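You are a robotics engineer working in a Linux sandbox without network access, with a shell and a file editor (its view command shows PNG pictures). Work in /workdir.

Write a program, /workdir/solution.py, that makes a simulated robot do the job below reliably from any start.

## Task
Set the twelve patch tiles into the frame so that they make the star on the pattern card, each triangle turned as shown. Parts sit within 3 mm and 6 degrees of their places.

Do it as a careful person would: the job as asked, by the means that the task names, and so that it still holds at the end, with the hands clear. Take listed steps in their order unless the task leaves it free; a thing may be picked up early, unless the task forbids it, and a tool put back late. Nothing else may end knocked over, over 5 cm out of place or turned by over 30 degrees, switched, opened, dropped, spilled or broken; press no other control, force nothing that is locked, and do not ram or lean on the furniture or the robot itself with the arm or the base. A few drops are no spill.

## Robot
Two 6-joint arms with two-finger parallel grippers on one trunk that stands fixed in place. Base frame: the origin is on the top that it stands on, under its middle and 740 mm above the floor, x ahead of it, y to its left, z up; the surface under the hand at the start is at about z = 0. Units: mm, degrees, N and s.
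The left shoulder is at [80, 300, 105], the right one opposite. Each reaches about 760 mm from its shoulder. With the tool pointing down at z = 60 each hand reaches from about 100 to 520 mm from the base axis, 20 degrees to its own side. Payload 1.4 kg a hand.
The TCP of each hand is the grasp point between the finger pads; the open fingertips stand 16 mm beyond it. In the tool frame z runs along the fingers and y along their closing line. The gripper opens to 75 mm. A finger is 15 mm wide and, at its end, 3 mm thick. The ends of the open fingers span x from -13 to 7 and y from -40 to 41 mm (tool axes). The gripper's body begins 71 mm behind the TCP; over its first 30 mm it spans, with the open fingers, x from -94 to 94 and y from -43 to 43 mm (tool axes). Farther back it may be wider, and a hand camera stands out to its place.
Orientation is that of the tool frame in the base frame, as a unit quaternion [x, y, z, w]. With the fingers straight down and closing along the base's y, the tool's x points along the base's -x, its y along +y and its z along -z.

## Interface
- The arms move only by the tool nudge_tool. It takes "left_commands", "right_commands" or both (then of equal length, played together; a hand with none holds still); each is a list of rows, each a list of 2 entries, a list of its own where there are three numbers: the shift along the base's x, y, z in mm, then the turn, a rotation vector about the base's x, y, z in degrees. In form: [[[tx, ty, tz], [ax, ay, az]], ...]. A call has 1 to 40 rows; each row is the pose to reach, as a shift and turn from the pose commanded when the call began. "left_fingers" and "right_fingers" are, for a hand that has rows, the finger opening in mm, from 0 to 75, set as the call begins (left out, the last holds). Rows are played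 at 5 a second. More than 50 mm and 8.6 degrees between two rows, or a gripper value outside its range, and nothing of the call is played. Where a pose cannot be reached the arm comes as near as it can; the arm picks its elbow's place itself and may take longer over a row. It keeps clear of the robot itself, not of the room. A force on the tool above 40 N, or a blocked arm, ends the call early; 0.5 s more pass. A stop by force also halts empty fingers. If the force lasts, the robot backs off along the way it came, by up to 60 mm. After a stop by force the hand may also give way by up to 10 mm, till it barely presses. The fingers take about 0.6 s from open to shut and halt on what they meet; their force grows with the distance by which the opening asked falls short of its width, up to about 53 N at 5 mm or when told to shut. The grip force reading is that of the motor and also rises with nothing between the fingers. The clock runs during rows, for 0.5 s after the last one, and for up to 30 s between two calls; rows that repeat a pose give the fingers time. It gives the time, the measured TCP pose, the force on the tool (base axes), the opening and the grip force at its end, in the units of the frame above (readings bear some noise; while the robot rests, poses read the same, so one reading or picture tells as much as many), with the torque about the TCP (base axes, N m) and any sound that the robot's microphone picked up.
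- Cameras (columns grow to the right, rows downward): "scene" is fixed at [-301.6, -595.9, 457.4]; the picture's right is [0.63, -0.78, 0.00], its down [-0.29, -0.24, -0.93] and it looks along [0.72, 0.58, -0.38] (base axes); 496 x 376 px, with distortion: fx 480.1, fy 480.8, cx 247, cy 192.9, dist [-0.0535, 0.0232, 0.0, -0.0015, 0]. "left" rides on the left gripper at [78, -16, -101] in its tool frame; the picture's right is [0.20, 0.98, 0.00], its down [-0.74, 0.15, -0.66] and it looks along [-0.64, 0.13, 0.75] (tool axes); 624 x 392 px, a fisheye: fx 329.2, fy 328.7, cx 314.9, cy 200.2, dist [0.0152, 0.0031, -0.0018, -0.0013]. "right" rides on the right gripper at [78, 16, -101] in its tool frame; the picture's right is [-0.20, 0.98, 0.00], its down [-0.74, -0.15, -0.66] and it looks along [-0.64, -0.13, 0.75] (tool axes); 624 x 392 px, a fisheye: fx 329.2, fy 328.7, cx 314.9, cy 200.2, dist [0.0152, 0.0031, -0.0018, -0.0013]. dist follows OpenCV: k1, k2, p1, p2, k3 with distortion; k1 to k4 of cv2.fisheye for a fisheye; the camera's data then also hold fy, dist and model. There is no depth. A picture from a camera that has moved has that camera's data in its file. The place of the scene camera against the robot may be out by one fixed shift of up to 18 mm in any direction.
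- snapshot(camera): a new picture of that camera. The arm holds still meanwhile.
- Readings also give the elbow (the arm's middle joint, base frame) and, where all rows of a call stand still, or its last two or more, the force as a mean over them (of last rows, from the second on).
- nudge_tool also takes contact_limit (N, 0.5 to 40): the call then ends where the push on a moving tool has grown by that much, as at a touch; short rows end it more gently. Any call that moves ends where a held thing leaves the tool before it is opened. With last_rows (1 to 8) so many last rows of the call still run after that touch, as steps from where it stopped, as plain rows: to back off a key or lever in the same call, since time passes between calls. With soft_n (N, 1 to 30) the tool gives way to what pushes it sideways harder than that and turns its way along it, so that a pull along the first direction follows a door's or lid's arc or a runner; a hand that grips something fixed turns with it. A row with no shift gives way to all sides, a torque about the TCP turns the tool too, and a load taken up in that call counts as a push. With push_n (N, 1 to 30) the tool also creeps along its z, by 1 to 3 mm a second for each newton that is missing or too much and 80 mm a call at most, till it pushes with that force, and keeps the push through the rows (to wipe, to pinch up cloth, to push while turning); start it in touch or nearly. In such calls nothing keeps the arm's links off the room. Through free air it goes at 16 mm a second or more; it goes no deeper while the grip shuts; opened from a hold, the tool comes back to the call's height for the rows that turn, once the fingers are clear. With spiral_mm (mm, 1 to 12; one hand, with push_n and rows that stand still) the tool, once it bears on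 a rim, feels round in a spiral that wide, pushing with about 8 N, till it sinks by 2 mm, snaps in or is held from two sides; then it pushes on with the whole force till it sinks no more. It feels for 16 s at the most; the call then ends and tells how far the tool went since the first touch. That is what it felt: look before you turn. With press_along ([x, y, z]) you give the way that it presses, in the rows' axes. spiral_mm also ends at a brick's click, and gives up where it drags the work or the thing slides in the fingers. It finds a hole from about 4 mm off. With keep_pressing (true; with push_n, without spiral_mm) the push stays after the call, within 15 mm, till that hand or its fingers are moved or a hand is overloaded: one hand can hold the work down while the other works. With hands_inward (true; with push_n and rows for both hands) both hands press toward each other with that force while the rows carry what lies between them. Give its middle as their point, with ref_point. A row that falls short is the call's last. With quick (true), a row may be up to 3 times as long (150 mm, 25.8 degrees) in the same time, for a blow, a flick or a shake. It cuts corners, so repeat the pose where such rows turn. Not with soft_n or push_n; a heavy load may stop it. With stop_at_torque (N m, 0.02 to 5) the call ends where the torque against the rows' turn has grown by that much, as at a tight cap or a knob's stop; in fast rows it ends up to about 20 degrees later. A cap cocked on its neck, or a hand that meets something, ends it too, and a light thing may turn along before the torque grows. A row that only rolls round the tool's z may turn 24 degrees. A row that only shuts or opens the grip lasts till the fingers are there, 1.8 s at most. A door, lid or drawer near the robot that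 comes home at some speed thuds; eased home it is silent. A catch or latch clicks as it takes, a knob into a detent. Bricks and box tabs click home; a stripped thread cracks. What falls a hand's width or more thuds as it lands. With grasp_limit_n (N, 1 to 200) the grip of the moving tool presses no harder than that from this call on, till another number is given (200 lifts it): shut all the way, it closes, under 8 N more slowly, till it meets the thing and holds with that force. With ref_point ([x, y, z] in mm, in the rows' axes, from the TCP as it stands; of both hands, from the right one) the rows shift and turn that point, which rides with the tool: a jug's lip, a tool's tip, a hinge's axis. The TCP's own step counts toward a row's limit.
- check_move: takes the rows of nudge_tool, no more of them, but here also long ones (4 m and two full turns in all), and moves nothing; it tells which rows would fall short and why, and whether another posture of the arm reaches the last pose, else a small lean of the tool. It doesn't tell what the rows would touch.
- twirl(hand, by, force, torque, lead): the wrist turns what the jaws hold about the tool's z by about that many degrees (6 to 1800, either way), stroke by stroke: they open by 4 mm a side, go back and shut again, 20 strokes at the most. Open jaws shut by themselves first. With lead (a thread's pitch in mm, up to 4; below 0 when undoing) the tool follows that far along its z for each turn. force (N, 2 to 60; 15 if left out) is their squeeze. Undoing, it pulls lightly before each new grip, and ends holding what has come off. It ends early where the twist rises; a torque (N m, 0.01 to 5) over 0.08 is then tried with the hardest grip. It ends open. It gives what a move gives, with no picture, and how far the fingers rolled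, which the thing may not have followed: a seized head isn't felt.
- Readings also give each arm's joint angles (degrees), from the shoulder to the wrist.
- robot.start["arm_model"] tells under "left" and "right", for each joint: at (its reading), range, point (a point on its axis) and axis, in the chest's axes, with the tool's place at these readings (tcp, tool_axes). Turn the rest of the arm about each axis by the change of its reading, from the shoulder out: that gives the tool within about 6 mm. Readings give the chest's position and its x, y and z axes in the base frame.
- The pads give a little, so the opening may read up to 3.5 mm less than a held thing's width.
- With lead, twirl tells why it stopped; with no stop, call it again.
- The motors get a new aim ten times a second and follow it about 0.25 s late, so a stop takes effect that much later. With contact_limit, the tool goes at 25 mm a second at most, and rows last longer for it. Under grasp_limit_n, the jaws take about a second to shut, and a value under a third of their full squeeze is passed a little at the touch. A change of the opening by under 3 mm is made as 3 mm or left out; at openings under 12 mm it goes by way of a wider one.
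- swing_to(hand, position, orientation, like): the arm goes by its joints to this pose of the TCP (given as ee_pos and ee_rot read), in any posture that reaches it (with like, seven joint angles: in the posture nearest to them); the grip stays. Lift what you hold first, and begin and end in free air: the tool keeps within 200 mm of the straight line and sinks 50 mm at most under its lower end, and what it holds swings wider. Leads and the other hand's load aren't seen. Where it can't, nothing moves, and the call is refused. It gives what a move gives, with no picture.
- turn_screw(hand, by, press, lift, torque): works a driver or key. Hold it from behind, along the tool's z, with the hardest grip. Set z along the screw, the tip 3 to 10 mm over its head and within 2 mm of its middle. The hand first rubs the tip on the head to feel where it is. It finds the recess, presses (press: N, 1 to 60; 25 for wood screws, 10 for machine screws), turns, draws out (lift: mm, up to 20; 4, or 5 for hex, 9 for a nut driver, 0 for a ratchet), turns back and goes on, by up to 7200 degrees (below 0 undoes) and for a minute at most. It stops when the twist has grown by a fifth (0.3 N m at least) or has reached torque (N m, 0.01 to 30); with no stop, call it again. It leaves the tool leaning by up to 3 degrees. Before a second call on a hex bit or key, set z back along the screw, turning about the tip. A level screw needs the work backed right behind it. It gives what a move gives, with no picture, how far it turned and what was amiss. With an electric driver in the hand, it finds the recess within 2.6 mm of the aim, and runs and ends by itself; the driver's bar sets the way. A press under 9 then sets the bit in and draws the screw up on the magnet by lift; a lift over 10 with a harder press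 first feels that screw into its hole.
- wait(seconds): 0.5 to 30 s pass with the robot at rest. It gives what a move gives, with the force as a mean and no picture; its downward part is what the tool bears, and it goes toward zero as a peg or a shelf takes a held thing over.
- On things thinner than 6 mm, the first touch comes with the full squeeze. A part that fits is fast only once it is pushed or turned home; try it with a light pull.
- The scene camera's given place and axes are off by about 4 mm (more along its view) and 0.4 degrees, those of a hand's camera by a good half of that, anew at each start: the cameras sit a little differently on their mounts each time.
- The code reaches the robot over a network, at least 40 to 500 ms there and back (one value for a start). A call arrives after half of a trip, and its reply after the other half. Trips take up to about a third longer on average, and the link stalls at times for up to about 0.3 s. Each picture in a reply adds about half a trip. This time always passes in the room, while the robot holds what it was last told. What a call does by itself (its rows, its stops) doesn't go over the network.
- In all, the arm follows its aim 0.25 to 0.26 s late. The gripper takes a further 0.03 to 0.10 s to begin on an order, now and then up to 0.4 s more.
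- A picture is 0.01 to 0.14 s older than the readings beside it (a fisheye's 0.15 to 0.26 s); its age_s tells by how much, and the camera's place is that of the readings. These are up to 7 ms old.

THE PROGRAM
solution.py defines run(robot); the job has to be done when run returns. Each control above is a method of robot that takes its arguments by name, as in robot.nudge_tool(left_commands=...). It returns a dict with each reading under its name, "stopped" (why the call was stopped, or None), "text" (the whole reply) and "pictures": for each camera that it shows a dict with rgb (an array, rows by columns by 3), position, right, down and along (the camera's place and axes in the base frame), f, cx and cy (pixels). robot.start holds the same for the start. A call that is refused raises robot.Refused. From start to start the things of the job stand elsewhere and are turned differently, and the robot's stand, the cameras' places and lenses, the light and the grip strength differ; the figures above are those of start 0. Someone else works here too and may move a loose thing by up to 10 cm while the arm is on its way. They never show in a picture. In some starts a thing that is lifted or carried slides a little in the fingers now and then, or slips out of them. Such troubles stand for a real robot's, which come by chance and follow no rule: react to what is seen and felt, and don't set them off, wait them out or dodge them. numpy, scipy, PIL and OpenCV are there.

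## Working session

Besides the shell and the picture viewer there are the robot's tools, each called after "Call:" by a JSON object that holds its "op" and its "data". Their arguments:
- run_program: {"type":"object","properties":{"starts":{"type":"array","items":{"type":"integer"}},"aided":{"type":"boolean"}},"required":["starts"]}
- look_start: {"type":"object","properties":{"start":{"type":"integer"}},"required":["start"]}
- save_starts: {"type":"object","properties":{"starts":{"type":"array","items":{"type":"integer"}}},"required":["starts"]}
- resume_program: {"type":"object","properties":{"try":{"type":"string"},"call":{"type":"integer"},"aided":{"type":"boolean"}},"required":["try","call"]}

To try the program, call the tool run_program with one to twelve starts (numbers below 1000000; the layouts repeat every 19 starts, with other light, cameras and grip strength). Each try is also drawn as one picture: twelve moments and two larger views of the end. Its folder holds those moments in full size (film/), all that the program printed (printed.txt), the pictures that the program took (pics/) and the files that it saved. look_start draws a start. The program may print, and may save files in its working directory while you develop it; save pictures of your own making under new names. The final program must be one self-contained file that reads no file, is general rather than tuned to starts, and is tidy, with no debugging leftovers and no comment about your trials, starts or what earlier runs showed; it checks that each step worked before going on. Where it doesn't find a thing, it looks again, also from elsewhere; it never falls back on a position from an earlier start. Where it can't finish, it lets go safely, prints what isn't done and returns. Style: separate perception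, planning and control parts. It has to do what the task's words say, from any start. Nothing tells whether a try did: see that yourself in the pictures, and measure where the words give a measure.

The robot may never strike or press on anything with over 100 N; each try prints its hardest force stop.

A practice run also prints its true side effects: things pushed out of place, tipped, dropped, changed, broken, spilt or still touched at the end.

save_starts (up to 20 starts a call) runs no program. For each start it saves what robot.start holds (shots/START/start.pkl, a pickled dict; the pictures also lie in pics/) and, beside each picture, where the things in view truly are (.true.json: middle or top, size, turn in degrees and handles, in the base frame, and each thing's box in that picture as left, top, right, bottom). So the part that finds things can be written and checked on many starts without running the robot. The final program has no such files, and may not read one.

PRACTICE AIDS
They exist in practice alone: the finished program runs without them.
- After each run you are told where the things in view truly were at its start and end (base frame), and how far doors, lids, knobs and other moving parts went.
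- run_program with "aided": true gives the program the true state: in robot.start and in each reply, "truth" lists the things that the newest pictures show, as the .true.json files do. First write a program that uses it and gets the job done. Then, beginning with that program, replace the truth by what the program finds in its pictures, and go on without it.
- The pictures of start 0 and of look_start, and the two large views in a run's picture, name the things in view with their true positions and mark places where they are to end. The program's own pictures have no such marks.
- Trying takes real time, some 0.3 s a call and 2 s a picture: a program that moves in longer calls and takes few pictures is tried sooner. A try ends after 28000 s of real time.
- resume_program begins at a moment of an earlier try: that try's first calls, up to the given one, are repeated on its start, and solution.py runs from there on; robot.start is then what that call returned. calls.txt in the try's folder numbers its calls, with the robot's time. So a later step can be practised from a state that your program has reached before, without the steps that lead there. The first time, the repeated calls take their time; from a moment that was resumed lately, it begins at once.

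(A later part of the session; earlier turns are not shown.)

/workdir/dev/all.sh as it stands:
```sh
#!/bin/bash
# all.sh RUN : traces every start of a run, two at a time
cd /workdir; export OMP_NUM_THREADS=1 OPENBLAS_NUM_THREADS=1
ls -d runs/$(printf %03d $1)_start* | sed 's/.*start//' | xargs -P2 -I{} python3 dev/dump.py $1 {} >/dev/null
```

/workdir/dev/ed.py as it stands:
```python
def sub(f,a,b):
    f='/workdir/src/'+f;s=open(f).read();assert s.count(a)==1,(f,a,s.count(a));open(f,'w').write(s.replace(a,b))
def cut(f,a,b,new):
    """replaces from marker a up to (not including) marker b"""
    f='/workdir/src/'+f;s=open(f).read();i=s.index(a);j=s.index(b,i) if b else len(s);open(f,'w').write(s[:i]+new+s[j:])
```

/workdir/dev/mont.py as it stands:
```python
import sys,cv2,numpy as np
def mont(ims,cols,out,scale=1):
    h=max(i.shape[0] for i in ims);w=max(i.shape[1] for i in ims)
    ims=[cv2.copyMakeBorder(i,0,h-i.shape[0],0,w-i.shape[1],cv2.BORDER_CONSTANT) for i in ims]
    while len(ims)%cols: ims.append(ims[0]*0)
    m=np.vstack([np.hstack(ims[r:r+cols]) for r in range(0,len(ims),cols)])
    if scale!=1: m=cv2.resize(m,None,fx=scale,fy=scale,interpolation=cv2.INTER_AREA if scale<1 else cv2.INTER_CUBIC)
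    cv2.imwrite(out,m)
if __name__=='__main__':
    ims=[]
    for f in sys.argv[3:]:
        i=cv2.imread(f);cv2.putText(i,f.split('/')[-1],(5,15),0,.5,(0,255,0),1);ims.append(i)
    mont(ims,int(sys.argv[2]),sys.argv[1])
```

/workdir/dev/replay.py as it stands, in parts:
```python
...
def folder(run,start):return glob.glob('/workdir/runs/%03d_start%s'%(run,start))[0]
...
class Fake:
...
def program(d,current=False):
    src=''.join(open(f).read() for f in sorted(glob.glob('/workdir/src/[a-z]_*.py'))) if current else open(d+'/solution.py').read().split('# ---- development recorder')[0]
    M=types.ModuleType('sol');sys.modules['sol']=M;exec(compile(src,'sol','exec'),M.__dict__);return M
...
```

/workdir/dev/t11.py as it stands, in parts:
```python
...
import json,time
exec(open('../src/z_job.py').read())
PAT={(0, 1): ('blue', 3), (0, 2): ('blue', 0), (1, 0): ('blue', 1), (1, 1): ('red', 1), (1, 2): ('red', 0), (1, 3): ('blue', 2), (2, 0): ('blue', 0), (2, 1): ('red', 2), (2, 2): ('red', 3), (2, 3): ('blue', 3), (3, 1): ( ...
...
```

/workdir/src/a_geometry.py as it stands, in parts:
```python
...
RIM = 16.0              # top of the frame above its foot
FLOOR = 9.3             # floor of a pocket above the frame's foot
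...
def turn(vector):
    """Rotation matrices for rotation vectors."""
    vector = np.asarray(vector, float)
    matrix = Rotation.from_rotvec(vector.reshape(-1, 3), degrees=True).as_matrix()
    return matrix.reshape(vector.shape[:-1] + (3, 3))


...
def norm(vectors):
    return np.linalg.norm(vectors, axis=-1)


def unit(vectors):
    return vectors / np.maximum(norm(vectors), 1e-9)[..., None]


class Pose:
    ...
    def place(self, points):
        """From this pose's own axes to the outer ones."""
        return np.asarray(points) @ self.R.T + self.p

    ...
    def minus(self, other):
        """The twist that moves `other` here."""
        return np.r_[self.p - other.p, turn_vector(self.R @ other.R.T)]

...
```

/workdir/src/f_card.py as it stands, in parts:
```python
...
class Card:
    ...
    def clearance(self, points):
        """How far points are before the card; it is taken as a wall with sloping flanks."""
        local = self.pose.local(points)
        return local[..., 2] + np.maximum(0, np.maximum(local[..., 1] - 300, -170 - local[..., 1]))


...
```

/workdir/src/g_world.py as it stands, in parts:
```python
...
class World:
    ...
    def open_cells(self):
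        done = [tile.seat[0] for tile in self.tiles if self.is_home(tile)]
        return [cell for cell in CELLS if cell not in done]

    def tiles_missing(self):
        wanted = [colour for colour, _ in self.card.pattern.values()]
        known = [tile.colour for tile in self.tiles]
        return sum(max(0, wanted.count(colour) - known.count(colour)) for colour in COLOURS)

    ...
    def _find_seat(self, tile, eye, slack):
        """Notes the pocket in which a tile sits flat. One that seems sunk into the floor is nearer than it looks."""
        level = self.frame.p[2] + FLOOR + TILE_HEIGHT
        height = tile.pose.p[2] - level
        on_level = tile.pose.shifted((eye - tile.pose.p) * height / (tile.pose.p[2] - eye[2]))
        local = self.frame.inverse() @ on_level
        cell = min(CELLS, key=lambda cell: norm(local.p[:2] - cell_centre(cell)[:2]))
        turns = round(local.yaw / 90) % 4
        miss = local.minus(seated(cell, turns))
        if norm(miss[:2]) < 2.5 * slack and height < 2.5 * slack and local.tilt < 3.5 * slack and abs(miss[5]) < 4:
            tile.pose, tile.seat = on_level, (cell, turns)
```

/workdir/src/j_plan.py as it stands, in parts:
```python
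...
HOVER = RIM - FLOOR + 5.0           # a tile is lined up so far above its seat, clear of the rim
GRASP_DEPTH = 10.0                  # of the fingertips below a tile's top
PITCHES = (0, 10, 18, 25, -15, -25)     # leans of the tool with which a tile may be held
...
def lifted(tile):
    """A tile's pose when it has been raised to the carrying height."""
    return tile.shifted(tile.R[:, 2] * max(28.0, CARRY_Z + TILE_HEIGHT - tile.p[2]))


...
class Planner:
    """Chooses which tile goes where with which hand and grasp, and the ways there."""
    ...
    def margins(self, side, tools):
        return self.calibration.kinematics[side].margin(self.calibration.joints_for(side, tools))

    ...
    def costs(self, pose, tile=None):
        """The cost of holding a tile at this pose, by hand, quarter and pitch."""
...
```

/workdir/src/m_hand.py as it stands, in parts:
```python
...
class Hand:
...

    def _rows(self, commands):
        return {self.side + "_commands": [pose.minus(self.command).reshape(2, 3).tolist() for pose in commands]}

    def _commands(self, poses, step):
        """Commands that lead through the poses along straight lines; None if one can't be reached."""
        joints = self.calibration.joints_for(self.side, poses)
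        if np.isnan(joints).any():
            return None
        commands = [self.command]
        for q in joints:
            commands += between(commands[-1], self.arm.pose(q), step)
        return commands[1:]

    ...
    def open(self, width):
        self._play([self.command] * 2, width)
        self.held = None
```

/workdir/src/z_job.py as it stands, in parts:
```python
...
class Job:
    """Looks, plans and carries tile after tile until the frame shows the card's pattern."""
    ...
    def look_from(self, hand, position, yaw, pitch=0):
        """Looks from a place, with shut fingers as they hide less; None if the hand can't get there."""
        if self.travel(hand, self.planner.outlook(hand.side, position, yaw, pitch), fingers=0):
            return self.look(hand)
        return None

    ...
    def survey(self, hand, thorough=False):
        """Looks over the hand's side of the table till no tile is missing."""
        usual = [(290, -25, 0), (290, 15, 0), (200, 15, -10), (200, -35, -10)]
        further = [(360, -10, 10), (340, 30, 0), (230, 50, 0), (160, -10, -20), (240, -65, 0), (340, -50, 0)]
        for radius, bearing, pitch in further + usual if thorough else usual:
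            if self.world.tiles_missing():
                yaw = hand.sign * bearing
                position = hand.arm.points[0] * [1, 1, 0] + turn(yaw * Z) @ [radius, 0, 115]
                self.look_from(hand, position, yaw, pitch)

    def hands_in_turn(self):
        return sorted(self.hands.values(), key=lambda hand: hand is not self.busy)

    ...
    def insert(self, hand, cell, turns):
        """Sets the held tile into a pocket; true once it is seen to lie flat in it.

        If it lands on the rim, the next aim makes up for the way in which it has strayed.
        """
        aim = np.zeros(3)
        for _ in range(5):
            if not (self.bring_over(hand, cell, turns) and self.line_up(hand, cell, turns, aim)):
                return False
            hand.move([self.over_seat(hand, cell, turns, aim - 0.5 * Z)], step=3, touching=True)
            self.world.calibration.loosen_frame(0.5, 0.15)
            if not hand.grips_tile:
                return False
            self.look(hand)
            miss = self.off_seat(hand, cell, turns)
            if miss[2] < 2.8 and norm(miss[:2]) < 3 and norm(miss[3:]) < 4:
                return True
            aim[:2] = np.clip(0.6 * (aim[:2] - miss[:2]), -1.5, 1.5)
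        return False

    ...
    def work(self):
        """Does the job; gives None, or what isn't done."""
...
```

```bash
cd /workdir; cat dev/ed.py; cat dev/dump.py; cat dev/smoke.py; sed -n 1,200p dev/t27.py | head -60; grep -n -A14 -B6 '^ 186 ' /tmp/trace_11_12.txt | cut -c1-200
```

```text
def sub(f,a,b):
    f='/workdir/src/'+f;s=open(f).read();assert s.count(a)==1,(f,a,s.count(a));open(f,'w').write(s.replace(a,b))
def cut(f,a,b,new):
    """replaces from marker a up to (not including) marker b"""
    f='/workdir/src/'+f;s=open(f).read();i=s.index(a);j=s.index(b,i) if b else len(s);open(f,'w').write(s[:i]+new+s[j:])
"""dump.py RUN START : replays and stores every look's context in /tmp/looks_RUN_START.pkl"""
import sys,pickle,numpy as np
sys.path.insert(0,'/workdir/dev')
from replay import *
run,start=int(sys.argv[1]),sys.argv[2]
d=folder(run,start);R=Fake(d);M=program(d);out=[]
T=lambda p:None if p is None else (p.p.copy(),p.R.copy())
def before(job,hand):
    c=job.world.calibration
    return dict(mount=T(c.mount(hand.side)),held=hand.held and (hand.held.colour,T(hand.held.pose)),opening=hand.opening,tiles_before=[(t.colour,T(t.pose),t.seat) for t in job.world.tiles])
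def after(r,b,job,hand):
    pic=R.L[R.i][2]['pictures'][hand.side]
    b.update(i=R.i,file=R.files[R.i],side=hand.side,pic=pic,camera=T(hand.camera),tool=T(hand.pose),reading=T(hand.reading),wframe=T(job.world.frame),frame=T(job.world.frame if r.shows_frame else None),card=job.world.card and T(job.world.card.pose),sheld=T(r.held and hand.pose@r.held),
      seen=[(t.colour,T(t.pose),t.seat) for t in r.tiles],force=np.array(R.last[hand.side+'_contact_force']),command=T(hand.command))
    out.append(b)
wrap_method(M.Job,'look',after,before)
trace(M,R,open('/tmp/trace_%s_%s.txt'%(run,start),'w'))
try:M.run(R)
except End:pass
pickle.dump(out,open('/tmp/looks_%s_%s.pkl'%(run,start),'wb'))
"""runs the current program on an old try's replies until it diverges: catches plain errors"""
import sys;sys.path.insert(0,'/workdir/dev')
from replay import *
d=folder(int(sys.argv[1]),sys.argv[2]);R=Fake(d);M=program(d,True);trace(M,R,sys.stdout);R.stop=int(sys.argv[3])
try:M.run(R)
except End:pass
"""chooses survey poses by coverage"""
import sys;sys.path.insert(0,'/workdir/dev')
from load import *
st=pickle.load(open('/workdir/shots/0/start.pkl','rb'));H=('left','right')
cal=Calibration({h:Kinematics(st,h) for h in H},{h:read_mount(st,h) for h in H});w=World(cal);pl=Planner(w)
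w.card=Card(Pose([582-22,-20,134],turn(-65*Y)),{})
v=View(st['pictures']['left'],cal.mounts['left'],0);base=cal.kinematics['left'].points[0]*[1,1,0]
P=np.array([(x,y,27) for x in range(110,571,20) for y in range(-30,521,20)],float);r=norm((P-base)[:,:2]);P=P[(r>110)&(r<540)&(w.card.clearance(P)>30)]
N=np.array([Z]+[turn(20*a)@Z for a in SIDES]);edge=np.array([np.ones(len(P),bool),P[:,1]<-999,P[:,0]>430,P[:,1]>330,P[:,0]<210]) # axis X tilts to -y, Y to +x, -X to +y, -Y to -x
ring=np.array([(24*np.cos(a),24*np.sin(a),0) for a in np.arange(8)*np.pi/4]+[(0,0,0)])
def cover(radius,bearing,pitch,roll):
    t=pl.outlook('left',base+turn(bearing*Z)@[radius,0,115],bearing+roll,pitch)
    if t is None:return None
    cam=t@cal.mounts['left']
    if norm((cam.p-base)[:2])<100:return None
    ok=v.colours(cam.local(P[:,None]+ring))[1].all(1);d=norm(cam.p-P);c=unit(cam.p-P)@N.T
    return (ok&(d<300))[None]&(c.T>.55)&(c.T[0]>.5)&edge
usual=[(290,-25,0,0),(290,15,0,0),(200,15,-10,0),(200,-35,-10,0)]
further=[(360,-10,10,0),(340,30,0,0),(230,50,0,0),(160,-10,-20,0),(240,-65,0,0),(340,-50,0,0)]
def rep(L):
    c=sum(cover(*p).astype(int) for p in L if cover(*p) is not None);print(len(L),[round(float((c[i][edge[i]]>0).mean()),2) for i in(0,2,3,4)],[round(float((c[i][edge[i]]>1).mean()),2) for i in(0,2,3,4)]);return c
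rep(usual);rep(usual+further)
C={p:cover(*p) for p in itertools.product((160,200,240,290,340,380,420),range(-70,61,10),(-20,-10,0,10),(0,-60,60)) if p[3]==0 or p[0]>=240}
C={p:c for p,c in C.items() if c is not None}
core=(P[:,0]>150)&(P[:,0]<520)&(P[:,1]>100)&(P[:,1]<460)
L=[];c=np.zeros(edge.shape,int)
for k in range(12):
    wgt=np.where(c==0,1,np.where(c==1,.15 if k>3 else .03,0))*(np.where(core,1,.1) if k<5 else 1)
    p=max(C,key=lambda p:(C[p]*wgt).sum()*(1-.1*(p[3]!=0)));L.append(p);print(p,'core',end=' ');c=rep(L);print('      core',[round(float((c[i][edge[i]&core]>0).mean()),2) for i in(0,2,3,4)])
c=rep(usual);print('usual core',[round(float((c[i][edge[i]&core]>0).mean()),2) for i in(0,2,3,4)])
107- 176   pick True
108- 178     look l 212_left [383.5  62.1  77.9] frame True 205/205 s1.3 seen 4 known 11 open 4 held[-3.1  0.2  6.3] rel[ 3.  -0.9 35.4 -0.  -0.1  0.6] F [-3.6  2.1 -0.7]
109- 180     look l 214_left [380.4  63.7  52.5] frame True 194/197 s1.7 seen 5 known 11 open 4 held[-2.7 -0.1  5.6] rel[-0.4  1.3 10.7 -0.   0.3  0.1] F [ 2.6 -2.5  0.4]
110- 182     look l 216_left [380.3  62.1  43.7] frame True 186/187 s0.5 seen 4 known 11 open 4 held[-3.4  0.2  6.6] rel[-0.1 -1.   0.9 -0.4 -0.2 -0.1] F [-0.6  0.4  0.8]
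111- 182   insert True
112- 185     look l 219_left [379.2  60.9  73.4] frame True 210/231 s0.9 seen 6 known 12 open 4  F [-2.7  2.9 -1.5]
113: 186 MOVE left blue [380.5 119.   36.8] yaw -89 tilt 3.5 None -> (2, 3) 3 pitch 0
114- 188     look l 222_left [378.1 116.3  77.7] frame True 286/287 s1.3 seen 3 known 12 open 3  F [-0.4  1.3 -1.2]
115- 188   pick False
116- 189   cannot follow
117- 190   cannot follow
118- 191 MOVE left red [453.8 293.4  27.5] yaw 151 tilt 0.1 None -> (1, 2) 0 pitch 0
119- 193     look l 228_left [453.5 293.1  77.9] frame False 0/0 seen 1 known 12 open 3  F [2.2 0.1 1.1]
120- 195     look l 230_left [454.1 290.6  34.9] frame False 0/0 seen 1 known 12 open 3  F [-0.3  0.7  1. ]
121- 197     shut 42.9
122- 198   pick True
123- 200     look l 236_left [320.9  62.7  76.7] frame True 185/185 s0.9 seen 4 known 11 open 3 held[-2.7  0.2  4.6] rel[ 0.4  0.2 35.9  0.2  0.1  0.4] F [ 1.2 -0.9  0.1]
124- 202     look l 238_left [320.1  63.4  53. ] frame True 135/135 s1.4 seen 5 known 11 open 3 held[-2.5  0.2  4.4] rel[-0.4  1.2 12.4  0.5  0.1  0. ] F [ 1.3 -1.   0.4]
125- 204     look l 240_left [321.1  61.9  40.8] frame True 121/122 s0.9 seen 4 known 11 open 3 held[-2.4  0.1  4.4] rel[ 0.7 -0.4  0.3  0.8 -0.2 -0.4] F [ 0.2 -0.2  3.5]
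126- 204   insert True
127- 207     look l 243_left [322.5  60.3  72.4] frame True 183/199 s0.6 seen 7 known 12 open 2  F [-0.8  2.6 -1. ]
```

```bash
cd /workdir; cp -r src /tmp/src_011; PYTHONPATH=dev python3 - <<'E'
from ed import *
cut('z_job.py','        usual = [(290, -25','    def hands_in_turn','''        usual = [(240, -20, -20, -60), (240, -10, -10, 0), (290, -10, -20, 60), (290, 20, -20, 60), (240, 30, -20, 60)]
        further = [(240, -70, 0, 60), (340, -50, -10, -60), (380, -40, -10, -60), (160, 20, -20, 0),
                   (340, 30, -20, 60), (380, 10, -20, 60), (420, 20, -10, 60)]
        for radius, bearing, pitch, roll in further + usual if thorough else usual:
            if self.world.tiles_missing():
                position = hand.arm.points[0] * [1, 1, 0] + turn(hand.sign * bearing * Z) @ [radius, 0, 115]
                self.look_from(hand, position, hand.sign * (bearing + roll), pitch)

''')
cut('m_hand.py','    def _rows','    def _commands','''    def _rows(self, commands):
        """Shifts and turns from the last command; the turns run on smoothly past half a turn."""
        rows, last = [], np.zeros(3)
        for pose in commands:
            shift, spin = pose.minus(self.command).reshape(2, 3)
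            last = min(spin, spin - 360 * unit(spin), key=lambda option: norm(option - last))
            rows.append([shift.tolist(), last.tolist()])
        return {self.side + "_commands": rows}

''')
sub('z_job.py','miss[2] < 2.8 and','miss[2] < RIM - FLOOR - 2.5 and')
sub('j_plan.py','GRASP_DEPTH = 10.0                  #','GRASP_DEPTH = 9.5                   #')
sub('g_world.py','local.tilt < 3.5 * slack','local.tilt < 1 + 3.5 * slack')
E
# tidy the ends of the parts
python3 - <<'E'
import glob
fs=sorted(glob.glob('/workdir/src/*.py'))
for f in fs:
    s=open(f).read().rstrip('\n')+('\n' if f==fs[-1] else '\n\n\n');open(f,'w').write(s)
E
dev/build.sh; export OMP_NUM_THREADS=1; python3 dev/smoke.py 11 9 30 | cut -c1-180 | tail
```

```text
1574 solution.py
   2     look l 002_left [246.7 151.5 126.6] frame True 194/194 seen 0 known 0 open   F [-0.3 -0.3 -0.4]
   4     look l 005_left [318.4 143.1 124.6] frame True 463/464 s2.5 seen 0 known 0 open   F [ 0.4 -1.   0.5]
   4   find_frame True
   4   read_card
   6   survey
DIVERGED at 8 snapshot nudge_tool
```

Call:
{"op": "run_program", "data": {"starts": [13,15,16,17,18,19]}}

```text
start 13: the program ran to its end; ended at 416 s after 248 calls; force stops 0; side effects: none; picture: runs/012_start13/film.png
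truly, at the start (base frame, mm): red patch tile middle [417.0, -285.0, 18.0], turned 109.0 degrees; blue patch tile middle [316.0, -341.0, 18.0], turned 164.0 degrees; blue patch tile middle [447.0, 146.0, 18.0], turned -3.0 degrees; red patch tile middle [304.0, 297.0, 18.0], turned -39.0 degrees; blue patch tile middle [324.0, -245.0, 18.0], turned -89.0 degrees; red patch tile middle [447.0, 247.0, 18.0], turned 68.0 degrees; blue patch tile middle [185.0, -256.0, 16.0], turned 139.0 degrees; blue patch tile middle [214.0, -438.0, 18.0], turned -64.0 degrees; red patch tile middle [509.0, -458.0, 16.0], turned 129.0 degrees; blue patch tile middle [349.0, 161.0, 18.0], turned 0.0 degrees; blue patch tile middle [280.0, 222.0, 18.0], turned -171.0 degrees; label feeder middle [331.0, 260.0, -84.0], turned -90.0 degrees; patch frame middle [345.0, -70.0, 23.0], turned -90.0 degrees; purple work board middle [345.0, -70.0, 4.0], turned -90.0 degrees; star pattern card middle [641.0, -116.0, 133.0], turned -92.0 degrees; grooved post middle [371.0, 304.0, -278.0], turned -82.0 degrees
truly, at the end (base frame, mm): red patch tile middle [315.0, -100.0, 28.0], turned -89.0 degrees; blue patch tile middle [435.0, -100.0, 28.0], turned 0.0 degrees; blue patch tile middle [315.0, 20.0, 28.0], turned 0.0 degrees; red patch tile middle [315.0, -40.0, 28.0], turned -180.0 degrees; blue patch tile middle [375.0, -160.0, 28.0], turned 180.0 degrees; blue patch tile middle [435.0, -40.0, 28.0], turned -90.0 degrees; red patch tile middle [375.0, -40.0, 28.0], turned 90.0 degrees; blue patch tile middle [255.0, -40.0, 28.0], turned -180.0 degrees; blue patch tile middle [315.0, -160.0, 28.0], turned -90.0 degrees; red patch tile middle [509.0, -458.0, 16.0], turned 129.0 degrees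; blue patch tile middle [375.0, 20.0, 28.0], turned 90.0 degrees; blue patch tile middle [255.0, -100.0, 28.0], turned 90.0 degrees; label feeder middle [331.0, 260.0, -84.0], turned -90.0 degrees; patch frame middle [345.0, -70.0, 23.0], turned -90.0 degrees; purple work board middle [345.0, -70.0, 4.0], turned -90.0 degrees; grooved post middle [371.0, 304.0, -278.0], turned -82.0 degrees
Not done: no right tile sits in row 2 column 3.

start 15: the program ran to its end; ended at 413 s after 238 calls; force stops 0; side effects: none; picture: runs/012_start15/film.png
truly, at the start (base frame, mm): red patch tile middle [467.0, -245.0, 18.0], turned -154.0 degrees; blue patch tile middle [313.0, -380.0, 18.0], turned 49.0 degrees; blue patch tile middle [458.0, 138.0, 18.0], turned 134.0 degrees; red patch tile middle [252.0, 231.0, 18.0], turned 89.0 degrees; blue patch tile middle [508.0, -405.0, 16.0], turned 37.0 degrees; red patch tile middle [469.0, 249.0, 18.0], turned -15.0 degrees; blue patch tile middle [272.0, -239.0, 18.0], turned -4.0 degrees; blue patch tile middle [199.0, -376.0, 18.0], turned 48.0 degrees; red patch tile middle [422.0, -439.0, 18.0], turned -25.0 degrees; blue patch tile middle [372.0, 309.0, 18.0], turned 151.0 degrees; blue patch tile middle [364.0, 162.0, 18.0], turned 7.0 degrees; label feeder middle [331.0, 260.0, -84.0], turned -90.0 degrees; patch frame middle [345.0, -70.0, 23.0], turned -90.0 degrees; purple work board middle [345.0, -70.0, 4.0], turned -90.0 degrees; star pattern card middle [631.0, -93.0, 133.0], turned -86.0 degrees; grooved post middle [371.0, 304.0, -278.0], turned -82.0 degrees
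truly, at the end (base frame, mm): red patch tile middle [375.0, -100.0, 28.0], turned 0.0 degrees; blue patch tile middle [375.0, -160.0, 28.0], turned -179.0 degrees; blue patch tile middle [375.0, 20.0, 28.0], turned 90.0 degrees; red patch tile middle [375.0, -40.0, 28.0], turned 90.0 degrees; blue patch tile middle [435.0, -100.0, 28.0], turned 0.0 degrees; blue patch tile middle [508.0, -405.0, 16.0], turned 37.0 degrees; red patch tile middle [315.0, -40.0, 28.0], turned -180.0 degrees; blue patch tile middle [315.0, -160.0, 28.0], turned -90.0 degrees; blue patch tile middle [255.0, -100.0, 28.0], turned 90.0 degrees; red patch tile middle [315.0, -100.0, 28.0], turned -90.0 degrees; blue patch tile middle [255.0, -40.0, 28.0], turned -180.0 degrees; blue patch tile middle [315.0, 20.0, 28.0], turned 0.0 degrees; label feeder middle [331.0, 260.0, -84.0], turned -90.0 degrees; patch frame middle [345.0, -70.0, 23.0], turned -90.0 degrees; purple work board middle [345.0, -70.0, 4.0], turned -90.0 degrees; grooved post middle [371.0, 304.0, -278.0], turned -82.0 degrees
Not done: no right tile sits in row 1 column 2.

start 16: the program ran to its end; ended at 502 s after 255 calls; force stops 0; side effects: none; picture: runs/012_start16/film.png
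truly, at the start (base frame, mm): red patch tile middle [437.0, -176.0, 18.0], turned 167.0 degrees; blue patch tile middle [350.0, -337.0, 18.0], turned -170.0 degrees; blue patch tile middle [361.0, 229.0, 18.0], turned 49.0 degrees; red patch tile middle [423.0, 403.0, 18.0], turned 65.0 degrees; blue patch tile middle [189.0, 249.0, 18.0], turned -91.0 degrees; blue patch tile middle [281.0, -150.0, 18.0], turned 94.0 degrees; red patch tile middle [338.0, 365.0, 18.0], turned 48.0 degrees; blue patch tile middle [235.0, -331.0, 18.0], turned -141.0 degrees; red patch tile middle [425.0, -297.0, 18.0], turned 106.0 degrees; blue patch tile middle [271.0, 224.0, 18.0], turned 22.0 degrees; blue patch tile middle [226.0, 319.0, 18.0], turned 169.0 degrees; star pattern card middle [566.0, 88.0, 133.0], turned -90.0 degrees; teal work board middle [250.0, -315.0, -118.0], turned -90.0 degrees; patch frame middle [295.0, 30.0, 23.0], turned -90.0 degrees; purple work board middle [295.0, 30.0, 4.0], turned -90.0 degrees
truly, at the end (base frame, mm): red patch tile middle [264.0, 60.0, 28.0], turned 180.0 degrees; blue patch tile middle [205.0, 0.0, 28.0], turned 89.0 degrees; blue patch tile middle [385.0, 60.0, 28.0], turned -90.0 degrees; red patch tile middle [264.0, 0.0, 28.0], turned -90.0 degrees; blue patch tile middle [265.0, 120.0, 28.0], turned 0.0 degrees; blue patch tile middle [385.0, 0.0, 28.0], turned -1.0 degrees; red patch tile middle [325.0, 60.0, 28.0], turned 90.0 degrees; blue patch tile middle [265.0, -60.0, 28.0], turned -90.0 degrees; blue patch tile middle [324.0, -60.0, 28.0], turned 180.0 degrees; red patch tile middle [324.0, 0.0, 28.0], turned 0.0 degrees; blue patch tile middle [325.0, 120.0, 28.0], turned 90.0 degrees; blue patch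 tile middle [205.0, 60.0, 28.0], turned -180.0 degrees; teal work board middle [250.0, -315.0, -118.0], turned -90.0 degrees; patch frame middle [295.0, 30.0, 23.0], turned -90.0 degrees; purple work board middle [295.0, 30.0, 4.0], turned -90.0 degrees; star pattern card middle [566.0, 88.0, 133.0], turned -90.0 degrees
All twelve tiles sit in the frame as the card shows.

start 17: the program ran to its end; ended at 524 s after 251 calls; force stops 0; side effects: none; picture: runs/012_start17/film.png
truly, at the start (base frame, mm): red patch tile middle [455.0, -173.0, 18.0], turned 150.0 degrees; blue patch tile middle [459.0, -288.0, 18.0], turned 19.0 degrees; blue patch tile middle [375.0, 224.0, 18.0], turned 31.0 degrees; red patch tile middle [183.0, 239.0, 16.0], turned -63.0 degrees; blue patch tile middle [302.0, 207.0, 18.0], turned 13.0 degrees; blue patch tile middle [343.0, -143.0, 18.0], turned 28.0 degrees; red patch tile middle [408.0, 292.0, 18.0], turned -2.0 degrees; blue patch tile middle [250.0, -165.0, 18.0], turned -96.0 degrees; blue patch tile middle [248.0, -287.0, 18.0], turned -79.0 degrees; red patch tile middle [327.0, -252.0, 18.0], turned 58.0 degrees; blue patch tile middle [252.0, 361.0, 18.0], turned 48.0 degrees; blue patch tile middle [382.0, 376.0, 18.0], turned 158.0 degrees; label feeder middle [331.0, 360.0, -84.0], turned -90.0 degrees; patch frame middle [345.0, 30.0, 23.0], turned -90.0 degrees; purple work board middle [345.0, 30.0, 4.0], turned -90.0 degrees; star pattern card middle [638.0, 61.0, 133.0], turned -94.0 degrees
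truly, at the end (base frame, mm): red patch tile middle [315.0, 0.0, 28.0], turned -90.0 degrees; blue patch tile middle [315.0, -60.0, 28.0], turned -90.0 degrees; blue patch tile middle [435.0, 0.0, 28.0], turned 0.0 degrees; red patch tile middle [315.0, 60.0, 28.0], turned -180.0 degrees; blue patch tile middle [315.0, 120.0, 28.0], turned 0.0 degrees; blue patch tile middle [375.0, -60.0, 28.0], turned -180.0 degrees; red patch tile middle [375.0, 60.0, 28.0], turned 90.0 degrees; blue patch tile middle [255.0, 60.0, 28.0], turned 180.0 degrees; blue patch tile middle [255.0, 0.0, 28.0], turned 90.0 degrees; red patch tile middle [375.0, 0.0, 28.0], turned 0.0 degrees; blue patch tile middle [435.0, 60.0, 28.0], turned -90.0 degrees; blue patch tile middle [375.0, 120.0, 28.0], turned 90.0 degrees; label feeder middle [331.0, 360.0, -84.0], turned -90.0 degrees; patch frame middle [345.0, 30.0, 23.0], turned -90.0 degrees; purple work board middle [345.0, 30.0, 4.0], turned -90.0 degrees; grooved post middle [371.0, 404.0, -278.0], turned -82.0 degrees
  [call 213] None ["as the arm can: row 2 (row 2: the arm would meet the robot's body; short by 11.0 mm and 1.0 degrees)"]
  [call 215] None [" as the arm can: row 1 (row 1: the arm would meet the robot's body; short by 6.0 mm and 1.0 degrees)"]
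All twelve tiles sit in the frame as the card shows.

start 18: the program ran to its end; ended at 456 s after 269 calls; force stops 0; side effects: none; picture: runs/012_start18/film.png
truly, at the start (base frame, mm): red patch tile middle [488.0, -251.0, 18.0], turned 27.0 degrees; blue patch tile middle [466.0, -427.0, 18.0], turned -19.0 degrees; blue patch tile middle [449.0, 123.0, 18.0], turned 158.0 degrees; red patch tile middle [272.0, 176.0, 18.0], turned 42.0 degrees; blue patch tile middle [184.0, 136.0, 16.0], turned -95.0 degrees; blue patch tile middle [359.0, -431.0, 18.0], turned -175.0 degrees; red patch tile middle [478.0, 297.0, 18.0], turned 59.0 degrees; blue patch tile middle [292.0, -266.0, 18.0], turned -79.0 degrees; blue patch tile middle [198.0, -350.0, 18.0], turned -143.0 degrees; red patch tile middle [222.0, -256.0, 18.0], turned -2.0 degrees; blue patch tile middle [359.0, 155.0, 18.0], turned 131.0 degrees; blue patch tile middle [349.0, 305.0, 18.0], turned -146.0 degrees; label feeder middle [331.0, 260.0, -84.0], turned -90.0 degrees; patch frame middle [345.0, -70.0, 23.0], turned -90.0 degrees; purple work board middle [345.0, -70.0, 4.0], turned -90.0 degrees; star pattern card middle [635.0, -70.0, 133.0], turned -90.0 degrees
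truly, at the end (base frame, mm): red patch tile middle [315.0, -100.0, 28.0], turned -90.0 degrees; blue patch tile middle [435.0, -100.0, 28.0], turned 0.0 degrees; blue patch tile middle [375.0, 20.0, 28.0], turned 90.0 degrees; red patch tile middle [315.0, -40.0, 28.0], turned -180.0 degrees; blue patch tile middle [375.0, -160.0, 28.0], turned -180.0 degrees; blue patch tile middle [435.0, -40.0, 28.0], turned -90.0 degrees; red patch tile middle [375.0, -40.0, 28.0], turned 90.0 degrees; blue patch tile middle [315.0, -160.0, 28.0], turned -90.0 degrees; blue patch tile middle [255.0, -100.0, 28.0], turned 90.0 degrees; red patch tile middle [375.0, -100.0, 28.0], turned 0.0 degrees; blue patch tile middle [315.0, 21.0, 28.0], turned 0.0 degrees; blue patch tile middle [255.0, -40.0, 28.0], turned -180.0 degrees; label feeder middle [331.0, 260.0, -84.0], turned -90.0 degrees; patch frame middle [345.0, -70.0, 23.0], turned -90.0 degrees; purple work board middle [345.0, -70.0, 4.0], turned -90.0 degrees; grooved post middle [371.0, 304.0, -278.0], turned -82.0 degrees
  [call 136] None [" as the arm can: row 5 (row 5: the arm would meet the robot's body; short by 7.0 mm and 0.0 degrees)"]
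All twelve tiles sit in the frame as the card shows.

start 19: the program ran to its end; ended at 529 s after 248 calls; force stops 0; side effects: none; picture: runs/012_start19/film.png
truly, at the start (base frame, mm): red patch tile middle [430.0, -165.0, 18.0], turned -83.0 degrees; blue patch tile middle [470.0, -252.0, 18.0], turned -166.0 degrees; blue patch tile middle [457.0, 234.0, 18.0], turned 158.0 degrees; red patch tile middle [265.0, 210.0, 18.0], turned -176.0 degrees; blue patch tile middle [339.0, 236.0, 18.0], turned 176.0 degrees; blue patch tile middle [301.0, -321.0, 18.0], turned -81.0 degrees; red patch tile middle [289.0, 335.0, 18.0], turned 135.0 degrees; blue patch tile middle [378.0, -351.0, 18.0], turned 102.0 degrees; blue patch tile middle [201.0, -309.0, 18.0], turned 178.0 degrees; red patch tile middle [495.0, -323.0, 18.0], turned -80.0 degrees; blue patch tile middle [411.0, 389.0, 18.0], turned -91.0 degrees; blue patch tile middle [299.0, 411.0, 18.0], turned -31.0 degrees; label feeder middle [331.0, 360.0, -84.0], turned -90.0 degrees; patch frame middle [345.0, 30.0, 23.0], turned -90.0 degrees; purple work board middle [345.0, 30.0, 4.0], turned -90.0 degrees; star pattern card middle [626.0, -26.0, 133.0], turned -91.0 degrees
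truly, at the end (base frame, mm): red patch tile middle [314.0, 0.0, 28.0], turned -90.0 degrees; blue patch tile middle [255.0, 0.0, 28.0], turned 90.0 degrees; blue patch tile middle [315.0, 120.0, 28.0], turned 0.0 degrees; red patch tile middle [314.0, 60.0, 28.0], turned -180.0 degrees; blue patch tile middle [375.0, 120.0, 28.0], turned 90.0 degrees; blue patch tile middle [255.0, 60.0, 28.0], turned -180.0 degrees; red patch tile middle [375.0, 60.0, 28.0], turned 90.0 degrees; blue patch tile middle [315.0, -60.0, 28.0], turned -90.0 degrees; blue patch tile middle [375.0, -60.0, 28.0], turned 180.0 degrees; red patch tile middle [375.0, 0.0, 28.0], turned 0.0 degrees; blue patch tile middle [435.0, 60.0, 28.0], turned -90.0 degrees; blue patch tile middle [435.0, 0.0, 28.0], turned 0.0 degrees; label feeder middle [331.0, 360.0, -84.0], turned -90.0 degrees; patch frame middle [345.0, 30.0, 23.0], turned -90.0 degrees; purple work board middle [345.0, 30.0, 4.0], turned -90.0 degrees; grooved post middle [371.0, 404.0, -278.0], turned -82.0 degrees
All twelve tiles sit in the frame as the card shows.
```

```bash
cd /workdir; dev/all.sh 12; for s in 13 15; do echo == $s; grep -v ' look \|shut\|pick True\|insert True\|find_frame True\|read_card' /tmp/trace_12_$s.txt | cut -c1-150; grep ' look ' /tmp/trace_12_$s.txt | head -22 | cut -c1-140; done
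```

```text
== 13
  14   survey
  29   survey
  38 MOVE right blue [ 321.8 -350.    27.1] yaw -17 tilt 3.9 None -> (3, 1) 2 pitch 0
  54 MOVE right blue [ 331.8 -252.6   27.8] yaw 91 tilt 1.1 None -> (3, 2) 1 pitch 10
  70 MOVE right blue [207.2 139.   26.7] yaw -39 tilt 2.2 None -> (2, 0) 0 pitch 0
  87   cannot follow
  88 MOVE right blue [ 218.1 -445.1   28.1] yaw 115 tilt 0.3 None -> (1, 0) 1 pitch 0
 104 MOVE right red [ 421.6 -296.7   27. ] yaw -72 tilt 0.2 None -> (1, 1) 1 pitch 0
 120   cannot follow
 121   cannot follow
 122   cannot follow
 123   cannot follow
 124   cannot follow
 125 MOVE right blue [ 190.8 -263.5   25.3] yaw -41 tilt 14.1 None -> (0, 2) 0 pitch 15
 142 MOVE left blue [364.1 151.3  26.9] yaw -180 tilt 1.8 None -> (2, 3) 3 pitch 10
 159 MOVE left red [462.9 235.1  26.5] yaw -113 tilt 0.2 None -> (2, 2) 3 pitch 18
 176 MOVE left blue [461.2 133.3  25.7] yaw 176 tilt 0.3 None -> (1, 3) 2 pitch 10
 195 MOVE left red [321.6 290.6  25.9] yaw 140 tilt 0.7 None -> (1, 2) 0 pitch 10
 213 MOVE left blue [295.2 214.8  28.4] yaw 8 tilt 0.7 None -> (0, 1) 3 pitch 10
   2     look l 002_left [261.1 140.9 123.1] frame True 232/234 seen 0 known 0 open   F [ 1.1 -1.4  0.2]
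   4     look l 005_left [320.2 134.1 124.9] frame True 309/319 s2.0 seen 0 known 0 open   F [-2.7  0.9 -1.5]
  16     look l 022_left [285.4 218.6 115.7] frame False 32/33 seen 5 known 5 open 12  F [-2.3  0.6 -0.7]
  18     look l 024_left [296.9 256.9 115.5] frame True 278/297 s2.3 seen 4 known 6 open 12  F [-0.6 -0.6  1.3]
  20     look l 027_left [344.6 248.8 114.6] frame False 0/8 seen 4 known 6 open 12  F [-3.4 -0.8 -1.2]
  22     look l 029_left [331.5 398.7 115.7] frame False 0/0 seen 0 known 6 open 12  F [1.9 0.8 0.8]
  24     look l 032_left [268.8 419.7 113.9] frame False 0/0 seen 0 known 6 open 12  F [0.5 0.8 0.5]
  27     look r 036_right [ 257.4 -153.7  124.2] frame True 490/500 s1.4 seen 3 known 9 open 12  F [1.7 1.7 1.3]
  29     look r 038_right [ 323.7 -140.8  123.2] frame True 476/481 s1.9 seen 0 known 9 open 12  F [-2.5 -2.1 -0.9]
  31     look r 041_right [ 285.8 -216.   113.6] frame True 265/275 s1.9 seen 3 known 10 open 12  F [0.9 1.5 1.1]
  33     look r 043_right [ 297.8 -260.1  117.1] frame True 555/567 s1.2 seen 2 known 11 open 12  F [-0.4 -0.3 -0.2]
  35     look r 046_right [ 344.5 -249.2  114.4] frame True 183/183 s0.6 seen 5 known 11 open 12  F [-1.7 -1.3  0.2]
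  37     look r 048_right [ 333.  -398.6  115. ] frame False 0/0 seen 3 known 12 open 12  F [-1.2  0.4 -1.6]
  40     look r 052_right [ 325.3 -346.    78. ] frame False 0/5 seen 2 known 12 open 12  F [ 1.8 -1.3  0.6]
  42     look r 054_right [ 323.5 -349.    33.6] frame False 0/4 seen 2 known 12 open 12  F [-0.4  0.4  1.9]
  46     look r 060_right [ 443.6 -114.3   78.6] frame True 352/357 s1.5 seen 0 known 11 open 12 held[-2.4  0.4  5.3] rel[-1.  -0.1 36.7  0.
  48     look r 062_right [ 444.4 -114.5   53.5] frame True 293/303 s0.7 seen 0 known 11 open 12 held[-2.2  0.3  5.2] rel[-0.1 -0.3 11.6 -0.
  50     look r 064_right [ 444.4 -114.4   42.8] frame True 267/273 s0.6 seen 0 known 11 open 12 held[-2.2  0.4  5.3] rel[-0.1 -0.   0.9 -0.
  53     look r 068_right [ 445.2 -113.8   72.7] frame True 353/382 s0.8 seen 1 known 12 open 11  F [-1.8 -0.5  0.2]
  56     look r 072_right [ 326.2 -253.3   78.9] frame True 284/299 s0.5 seen 3 known 12 open 11  F [3.  0.4 0.2]
  58     look r 074_right [ 325.4 -254.6   34.3] frame True 179/204 s1.9 seen 3 known 12 open 11  F [1.  0.  0.6]
  62     look r 079_right [439.7 -54.1  80.2] frame True 220/220 s1.2 seen 3 known 11 open 11 held[-2.8  0.1  8. ] rel[-1.3 -1.8 36.1  0.2  
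== 15
   6   survey
  21   survey
  30 MOVE right blue [194.7 132.3  27.3] yaw -107 tilt 0.9 None -> (3, 1) 2 pitch 10
  46 MOVE right blue [ 327.  -379.7   28.9] yaw -130 tilt 3.0 None -> (2, 0) 0 pitch 0
  63 MOVE right red [ 476.7 -243.1   26.6] yaw 26 tilt 0.1 None -> (2, 1) 2 pitch 0
  80 MOVE right blue [ 284.9 -239.2   26.4] yaw 178 tilt 4.5 None -> (1, 0) 1 pitch 0
  96 MOVE right red [ 431.9 -438.2   27.6] yaw 155 tilt 0.2 None -> (1, 1) 1 pitch 0
 113 MOVE right blue [ 213.5 -377.6   28. ] yaw -131 tilt 1.1 None -> (0, 1) 3 pitch 0
 130 MOVE left blue [462.9 137.3  28.3] yaw -45 tilt 1.4 None -> (2, 3) 3 pitch 10
 149 MOVE left red [255.7 228.3  28.2] yaw -91 tilt 2.3 None -> (2, 2) 3 pitch 10
 165 MOVE left blue [367.1 158.9  27.2] yaw -173 tilt 0.2 None -> (1, 3) 2 pitch 0
 184 MOVE left red [473.7 251.8  26.3] yaw 165 tilt 0.4 None -> (1, 2) 0 pitch 10
 202 MOVE left blue [375.2 310.3  27. ] yaw -28 tilt 0.6 None -> (0, 2) 0 pitch 0
   2     look l 002_left [250.9 145.7 123.2] frame True 216/224 seen 0 known 0 open   F [ 0.7 -1.1  1. ]
   4     look l 005_left [321.  139.2 124.1] frame True 292/299 s1.7 seen 0 known 0 open   F [-2.1  1.2 -1.2]
   8     look l 011_left [285.7 218.  114.5] frame False 24/24 seen 5 known 5 open 12  F [-0.9  1.3 -1.9]
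  10     look l 013_left [297.1 256.2 115.6] frame True 293/297 s1.9 seen 3 known 6 open 12  F [-1.3 -0.9  0.3]
  12     look l 016_left [344.9 249.6 115.4] frame False 0/3 seen 3 known 6 open 12  F [-3.1 -0.2 -0.3]
  14     look l 018_left [332.3 399.6 115.2] frame False 0/0 seen 0 known 6 open 12  F [-0.8 -1.7 -0.3]
  16     look l 021_left [268.2 419.7 114.7] frame False 0/0 seen 0 known 6 open 12  F [ 1.5  2.1 -0.2]
  19     look r 025_right [ 260.7 -141.6  118.5] frame True 495/512 s2.3 seen 2 known 8 open 12  F [ 0.5  0.9 -1.5]
  21     look r 027_right [ 316.8 -138.8  125.4] frame True 461/471 s1.6 seen 1 known 8 open 12  F [-0.8  0.1 -0.8]
  23     look r 030_right [ 283.5 -219.1  113.5] frame True 289/300 s2.0 seen 2 known 8 open 12  F [-0.8  0.2 -1.2]
  25     look r 032_right [ 301.1 -260.2  117. ] frame True 520/533 s2.3 seen 3 known 10 open 12  F [-2.   0.4  0.4]
  27     look r 035_right [ 346.1 -249.6  114.1] frame True 140/140 s1.4 seen 4 known 11 open 12  F [-0.4  0.8 -0.1]
  29     look r 037_right [ 333.2 -398.   115.2] frame False 0/0 seen 4 known 12 open 12  F [-1.2  0.6 -0.7]
  32     look r 041_right [192.2 124.   74.7] frame True 105/105 s2.3 seen 4 known 12 open 12  F [1.2 1.9 0.8]
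  34     look r 043_right [199.7 126.4  35.5] frame True 53/53 s1.2 seen 3 known 12 open 12  F [-0.3  1.3  0. ]
  38     look r 048_right [439.9 -98.6  80. ] frame True 214/216 s3.1 seen 1 known 11 open 12 held[-2.9 -0.6  8.5] rel[ 0.1 -0.5 35.3  0.1  
  40     look r 051_right [440.2 -98.5  58.6] frame True 214/217 s1.6 seen 1 known 11 open 12 held[-2.8 -0.6  8.5] rel[ 0.8 -0.  13.8  0.2  
  42     look r 053_right [439.  -99.4  45.1] frame True 178/186 s1.9 seen 1 known 11 open 12 held[-2.8 -0.6  8.6] rel[-0.1 -1.3  0.3  0.1  
  45     look r 057_right [ 438.4 -100.2   70.4] frame True 229/246 s1.1 seen 2 known 12 open 11  F [-0.1  0.3 -1.1]
  48     look r 061_right [ 325.9 -380.4   77.5] frame False 13/13 seen 3 known 12 open 11  F [ 2.4 -0.6  0.5]
  50     look r 063_right [ 321.4 -377.7   37.4] frame False 0/0 seen 2 known 12 open 11  F [0.  0.1 0.1]
  55     look r 070_right [ 382.8 -159.1   78.3] frame True 407/417 s1.7 seen 1 known 11 open 11 held[-3.2 -0.1  6.5] rel[-1.5  3.1 35.  -0.
```

```bash
cd /workdir; cat > dev/t28.py <<'E'
"""state at the end of a replay -> pickled job"""
import sys;sys.path.insert(0,'/workdir/dev')
from replay import *
d=folder(int(sys.argv[1]),sys.argv[2]);R=Fake(d);M=program(d)
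job=M.Job(R)
try:job.work()
except End:pass
pickle.dump((job.world,job.planner.shunned),open('/tmp/world_%s_%s.pkl'%tuple(sys.argv[1:3]),'wb'))
E
export OMP_NUM_THREADS=1 OPENBLAS_NUM_THREADS=1; python3 dev/t28.py 12 13 & python3 dev/t28.py 12 15; wait
cat > dev/t29.py <<'E'
import sys;sys.path.insert(0,'/workdir/dev')
from replay import *
M=program(None,True)
for s in sys.argv[2:]:
    W,sh=pickle.load(open('/tmp/world_%s_%s.pkl'%(sys.argv[1],s),'rb'));P=M.Planner(W)
    print(s,'card',W.card.pose.p,W.open_cells(),'shunned',[(t.p,c) for t,c in sh])
    for t in W.tiles:
        if not t.seat:
            print(t.colour,t.pose.p,t.pose.yaw,t.pose.tilt,t.pose.R[:,2]*100,t.doubt)
            print(P.costs(t.pose,t)[1])
            tools=[at@g for at in(t.pose,M.lifted(t.pose)) for row in M.GRASPS for g in row]
            print('margins');print(P.margins('right',tools).reshape(2,4,-1))
            print('card');print(W.card.clearance(np.array([x.place(M.HAND_CORNERS) for x in tools])).min(1).reshape(2,4,-1).min(0))
    print(W.calibration.kinematics['right'].limits,W.calibration.kinematics['right'].points)
E
python3 dev/t29.py 12 13 15
```

```text
13 card [ 626.5 -193.1  133. ] [(2, 1)] shunned []
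red [ 513.5 -469.6   26.7] -51.57957322853285 13.469863066303072 [23.3  0.5 97.2] 2.002854506398326
[[1000. 1000. 1000. 1000. 1000. 1000.]
 [1000. 1000. 1000. 1000. 1000. 1000.]
 [1000. 1000. 1000. 1000. 1000. 1000.]
 [1000. 1000. 1000. 1000. 1000. 1000.]]
margins
[[[-90.  -90.   -6.6  16.3 -90.  -90. ]
  [-90.  -90.  -90.   -4.5 -90.  -90. ]
  [-23.9 -90.  -90.  -90.  -22.4 -22.4]
  [-90.  -90.  -90.  -90.    1.1   3.6]]

 [[-90.  -90.  -90.  -90.  -90.  -90. ]
  [-90.  -90.  -90.  -90.  -90.  -90. ]
  [-90.  -90.  -90.  -90.  -22.1 -22.1]
  [-90.  -90.  -90.  -90.  -90.    0.3]]]
card
[[ 89.   87.4  86.3  85.9  90.3  90.9]
 [ 30.8  58.   81.5 102.9  -5.5 -21.4]
 [ 88.8  89.8  90.6  90.9  85.1  84. ]
 [ 21.   -5.8 -22.8 -43.1  67.5  98.3]]
[[-148.  173.]
 [ -88.  118.]
 [   2.  175.]
 [ -88.   88.]
 [   2.  178.]
 [-118.  118.]] [[  60.  -300.    64. ]
 [  80.  -299.9  104.9]
 [ 191.2 -299.6  344.4]
 [ 442.  -298.8  371. ]
 [ 481.6 -298.7  297. ]
 [ 442.1 -298.8  261.7]]
15 card [ 616.6 -160.1  130.7] [(3, 2)] shunned []
blue [ 519.5 -400.3   25.9] -143.90407019817363 13.926788526857544 [24.  -2.2 97.1] 2.2016116599095734
[[1000. 1000. 1000. 1000. 1000. 1000.]
 [1000. 1000. 1000. 1000. 1000. 1000.]
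 [1000. 1000. 1000. 1000. 1000. 1000.]
 [1000. 1000. 1000. 1000. 1000. 1000.]]
margins
[[[-18.7 -90.  -90.  -90.   -7.1  -5.2]
  [-90.  -90.   -7.    9.3 -90.  -90. ]
  [-90.  -90.  -90.    5.2 -90.  -90. ]
  [-16.3 -90.  -90.  -90.  -13.2 -12.1]]

 [[-90.  -90.  -90.  -90.   -7.5  -5.7]
  [-90.  -90.  -90.  -90.  -90.  -90. ]
  [-90.  -90.  -90.  -90.  -90.  -90. ]
  [-90.  -90.  -90.  -90.  -13.2 -12.2]]]
card
[[ 10.5 -12.  -35.8 -56.2  40.6  64.7]
 [ 57.9  58.   58.1  58.3  59.4  60.5]
 [ 16.3  34.1  49.1  69.1 -10.1 -34.6]
 [ 57.2  58.4  59.3  60.2  57.3  57.4]]
[[-148.  173.]
 [ -88.  118.]
 [   2.  175.]
 [ -88.   88.]
 [   2.  178.]
 [-118.  118.]] [[  60.  -300.    64.1]
 [  80.  -299.9  105. ]
 [ 191.1 -299.5  344.5]
 [ 441.9 -298.5  371.4]
 [ 481.1 -298.4  297.3]
 [ 441.4 -298.5  262.1]]
```

```bash
cd /workdir; cat dev/load.py; python3 - <<'E'
import json,glob
import numpy as np
P=[]
for s in range(19):
    T={}
    for f in glob.glob(f'shots/{s}/pics/*.true.json'):
        j=json.load(open(f))
        things=j if isinstance(j,list) else j.get('things',j)
        for t in things:
            T[(t['name'],tuple(np.round(t.get('middle',t.get('top')))))]=t
    b=[t for k,t in T.items() if 'purple' in k[0]][0]
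    if s==0:print(b)
    c=np.array(b['middle'])
    for k,t in T.items():
        if 'tile' in k[0]:P.append((s,*(np.array(t['middle'])-c*[1,1,0]),*c[:2]))
P=np.array(P);print(len(P),P[:,1].min(),P[:,1].max(),np.abs(P[:,2]).min(),np.abs(P[:,2]).max())
print(P[P[:,3]<17.2])
E
```

```text
import glob,pickle,numpy as np,cv2
from mont import mont
for _f in sorted(glob.glob('/workdir/src/[a-y]_*.py')): exec(compile(open(_f).read(),_f,'exec'))
np.set_printoptions(suppress=True,linewidth=200,precision=2)
def campose(pic): return Pose(pic['position'],Rotation.from_matrix(np.array([pic['right'],pic['down'],pic['along']]).T).as_matrix())
def toolpose(r,h): return Pose(r[h+'_ee_pos'],Rotation.from_quat(r[h+'_ee_rot']).as_matrix())
def dots(im,uv,col,sc=1,r=10):
    for a in np.reshape(uv,(-1,2)):
        if np.abs(a).max()<5000:cv2.circle(im,np.round(((a+.5)*sc-.5)*16).astype(int),r,col,-1,cv2.LINE_AA,4)
def sq(w,z=0,n=8):
    c=np.array([[-1,-1],[1,-1],[1,1],[-1,1.]])*w/2;t=np.linspace(0,1,n,endpoint=False)[:,None]
    P=np.vstack([c[i]*(1-t)+c[(i+1)%4]*t for i in range(4)]);return np.c_[P,np.full(len(P),z)]
def poly(im,uv,col,sc=1):
    cv2.polylines(im,[np.round(((uv+.5)*sc-.5)*16).astype(np.int32)],True,col,1,cv2.LINE_AA,4)
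def snaps(run,start='*'):
    """(index, side, last reply, picture, truth) for each snapshot of a recorded run"""
    L=pickle.load(open(glob.glob('/workdir/runs/%03d_start%s/log.pkl'%(run,start))[0],'rb'));st=last=L[0][2];out=[]
    for i,(n,k,o) in enumerate(L[1:],1):
        if n=='snapshot':out.append((i,k['camera'],last,o['pictures'][k['camera']],o.get('truth')))
        elif 'left_ee_pos' in o:last=o
    return st,out
def bgr(v,sc=1):
    im=np.ascontiguousarray(np.clip(v.rgb[...,::-1],0,255).astype(np.uint8))
    return cv2.resize(im,None,fx=sc,fy=sc,interpolation=cv2.INTER_CUBIC) if sc!=1 else im
def PP(t): return None if t is None else Pose(*t)
def looks(run,start):
    L=pickle.load(open('/tmp/looks_%s_%s.pkl'%(run,start),'rb'))
    for l in L:
        for k in('mount','camera','tool','reading','wframe','frame','sheld','command'):l[k]=PP(l[k])
        if l['held']:l['held']=Tile(l['held'][0],PP(l['held'][1]))
        for k in('tiles_before','seen'):l[k]=[Tile(c,PP(p),seat=s) for c,p,s in l[k]]
        l['name']='%s_%s/%s'%(run,start,l['file'].split('/')[-1][:-4])
    return L
def view_of(l): return View({**l['pic'],'rgb':cv2.imread(l['file'])[...,::-1]},l['mount'],l['opening'])AttributeError: 'NoneType' object has no attribute 'rint'

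The above exception was the direct cause of the following exception:

Traceback (most recent call last):
  File "<stdin>", line 10, in <module>
TypeError: loop of ufunc does not support argument 0 of type NoneType which has no callable rint method
```

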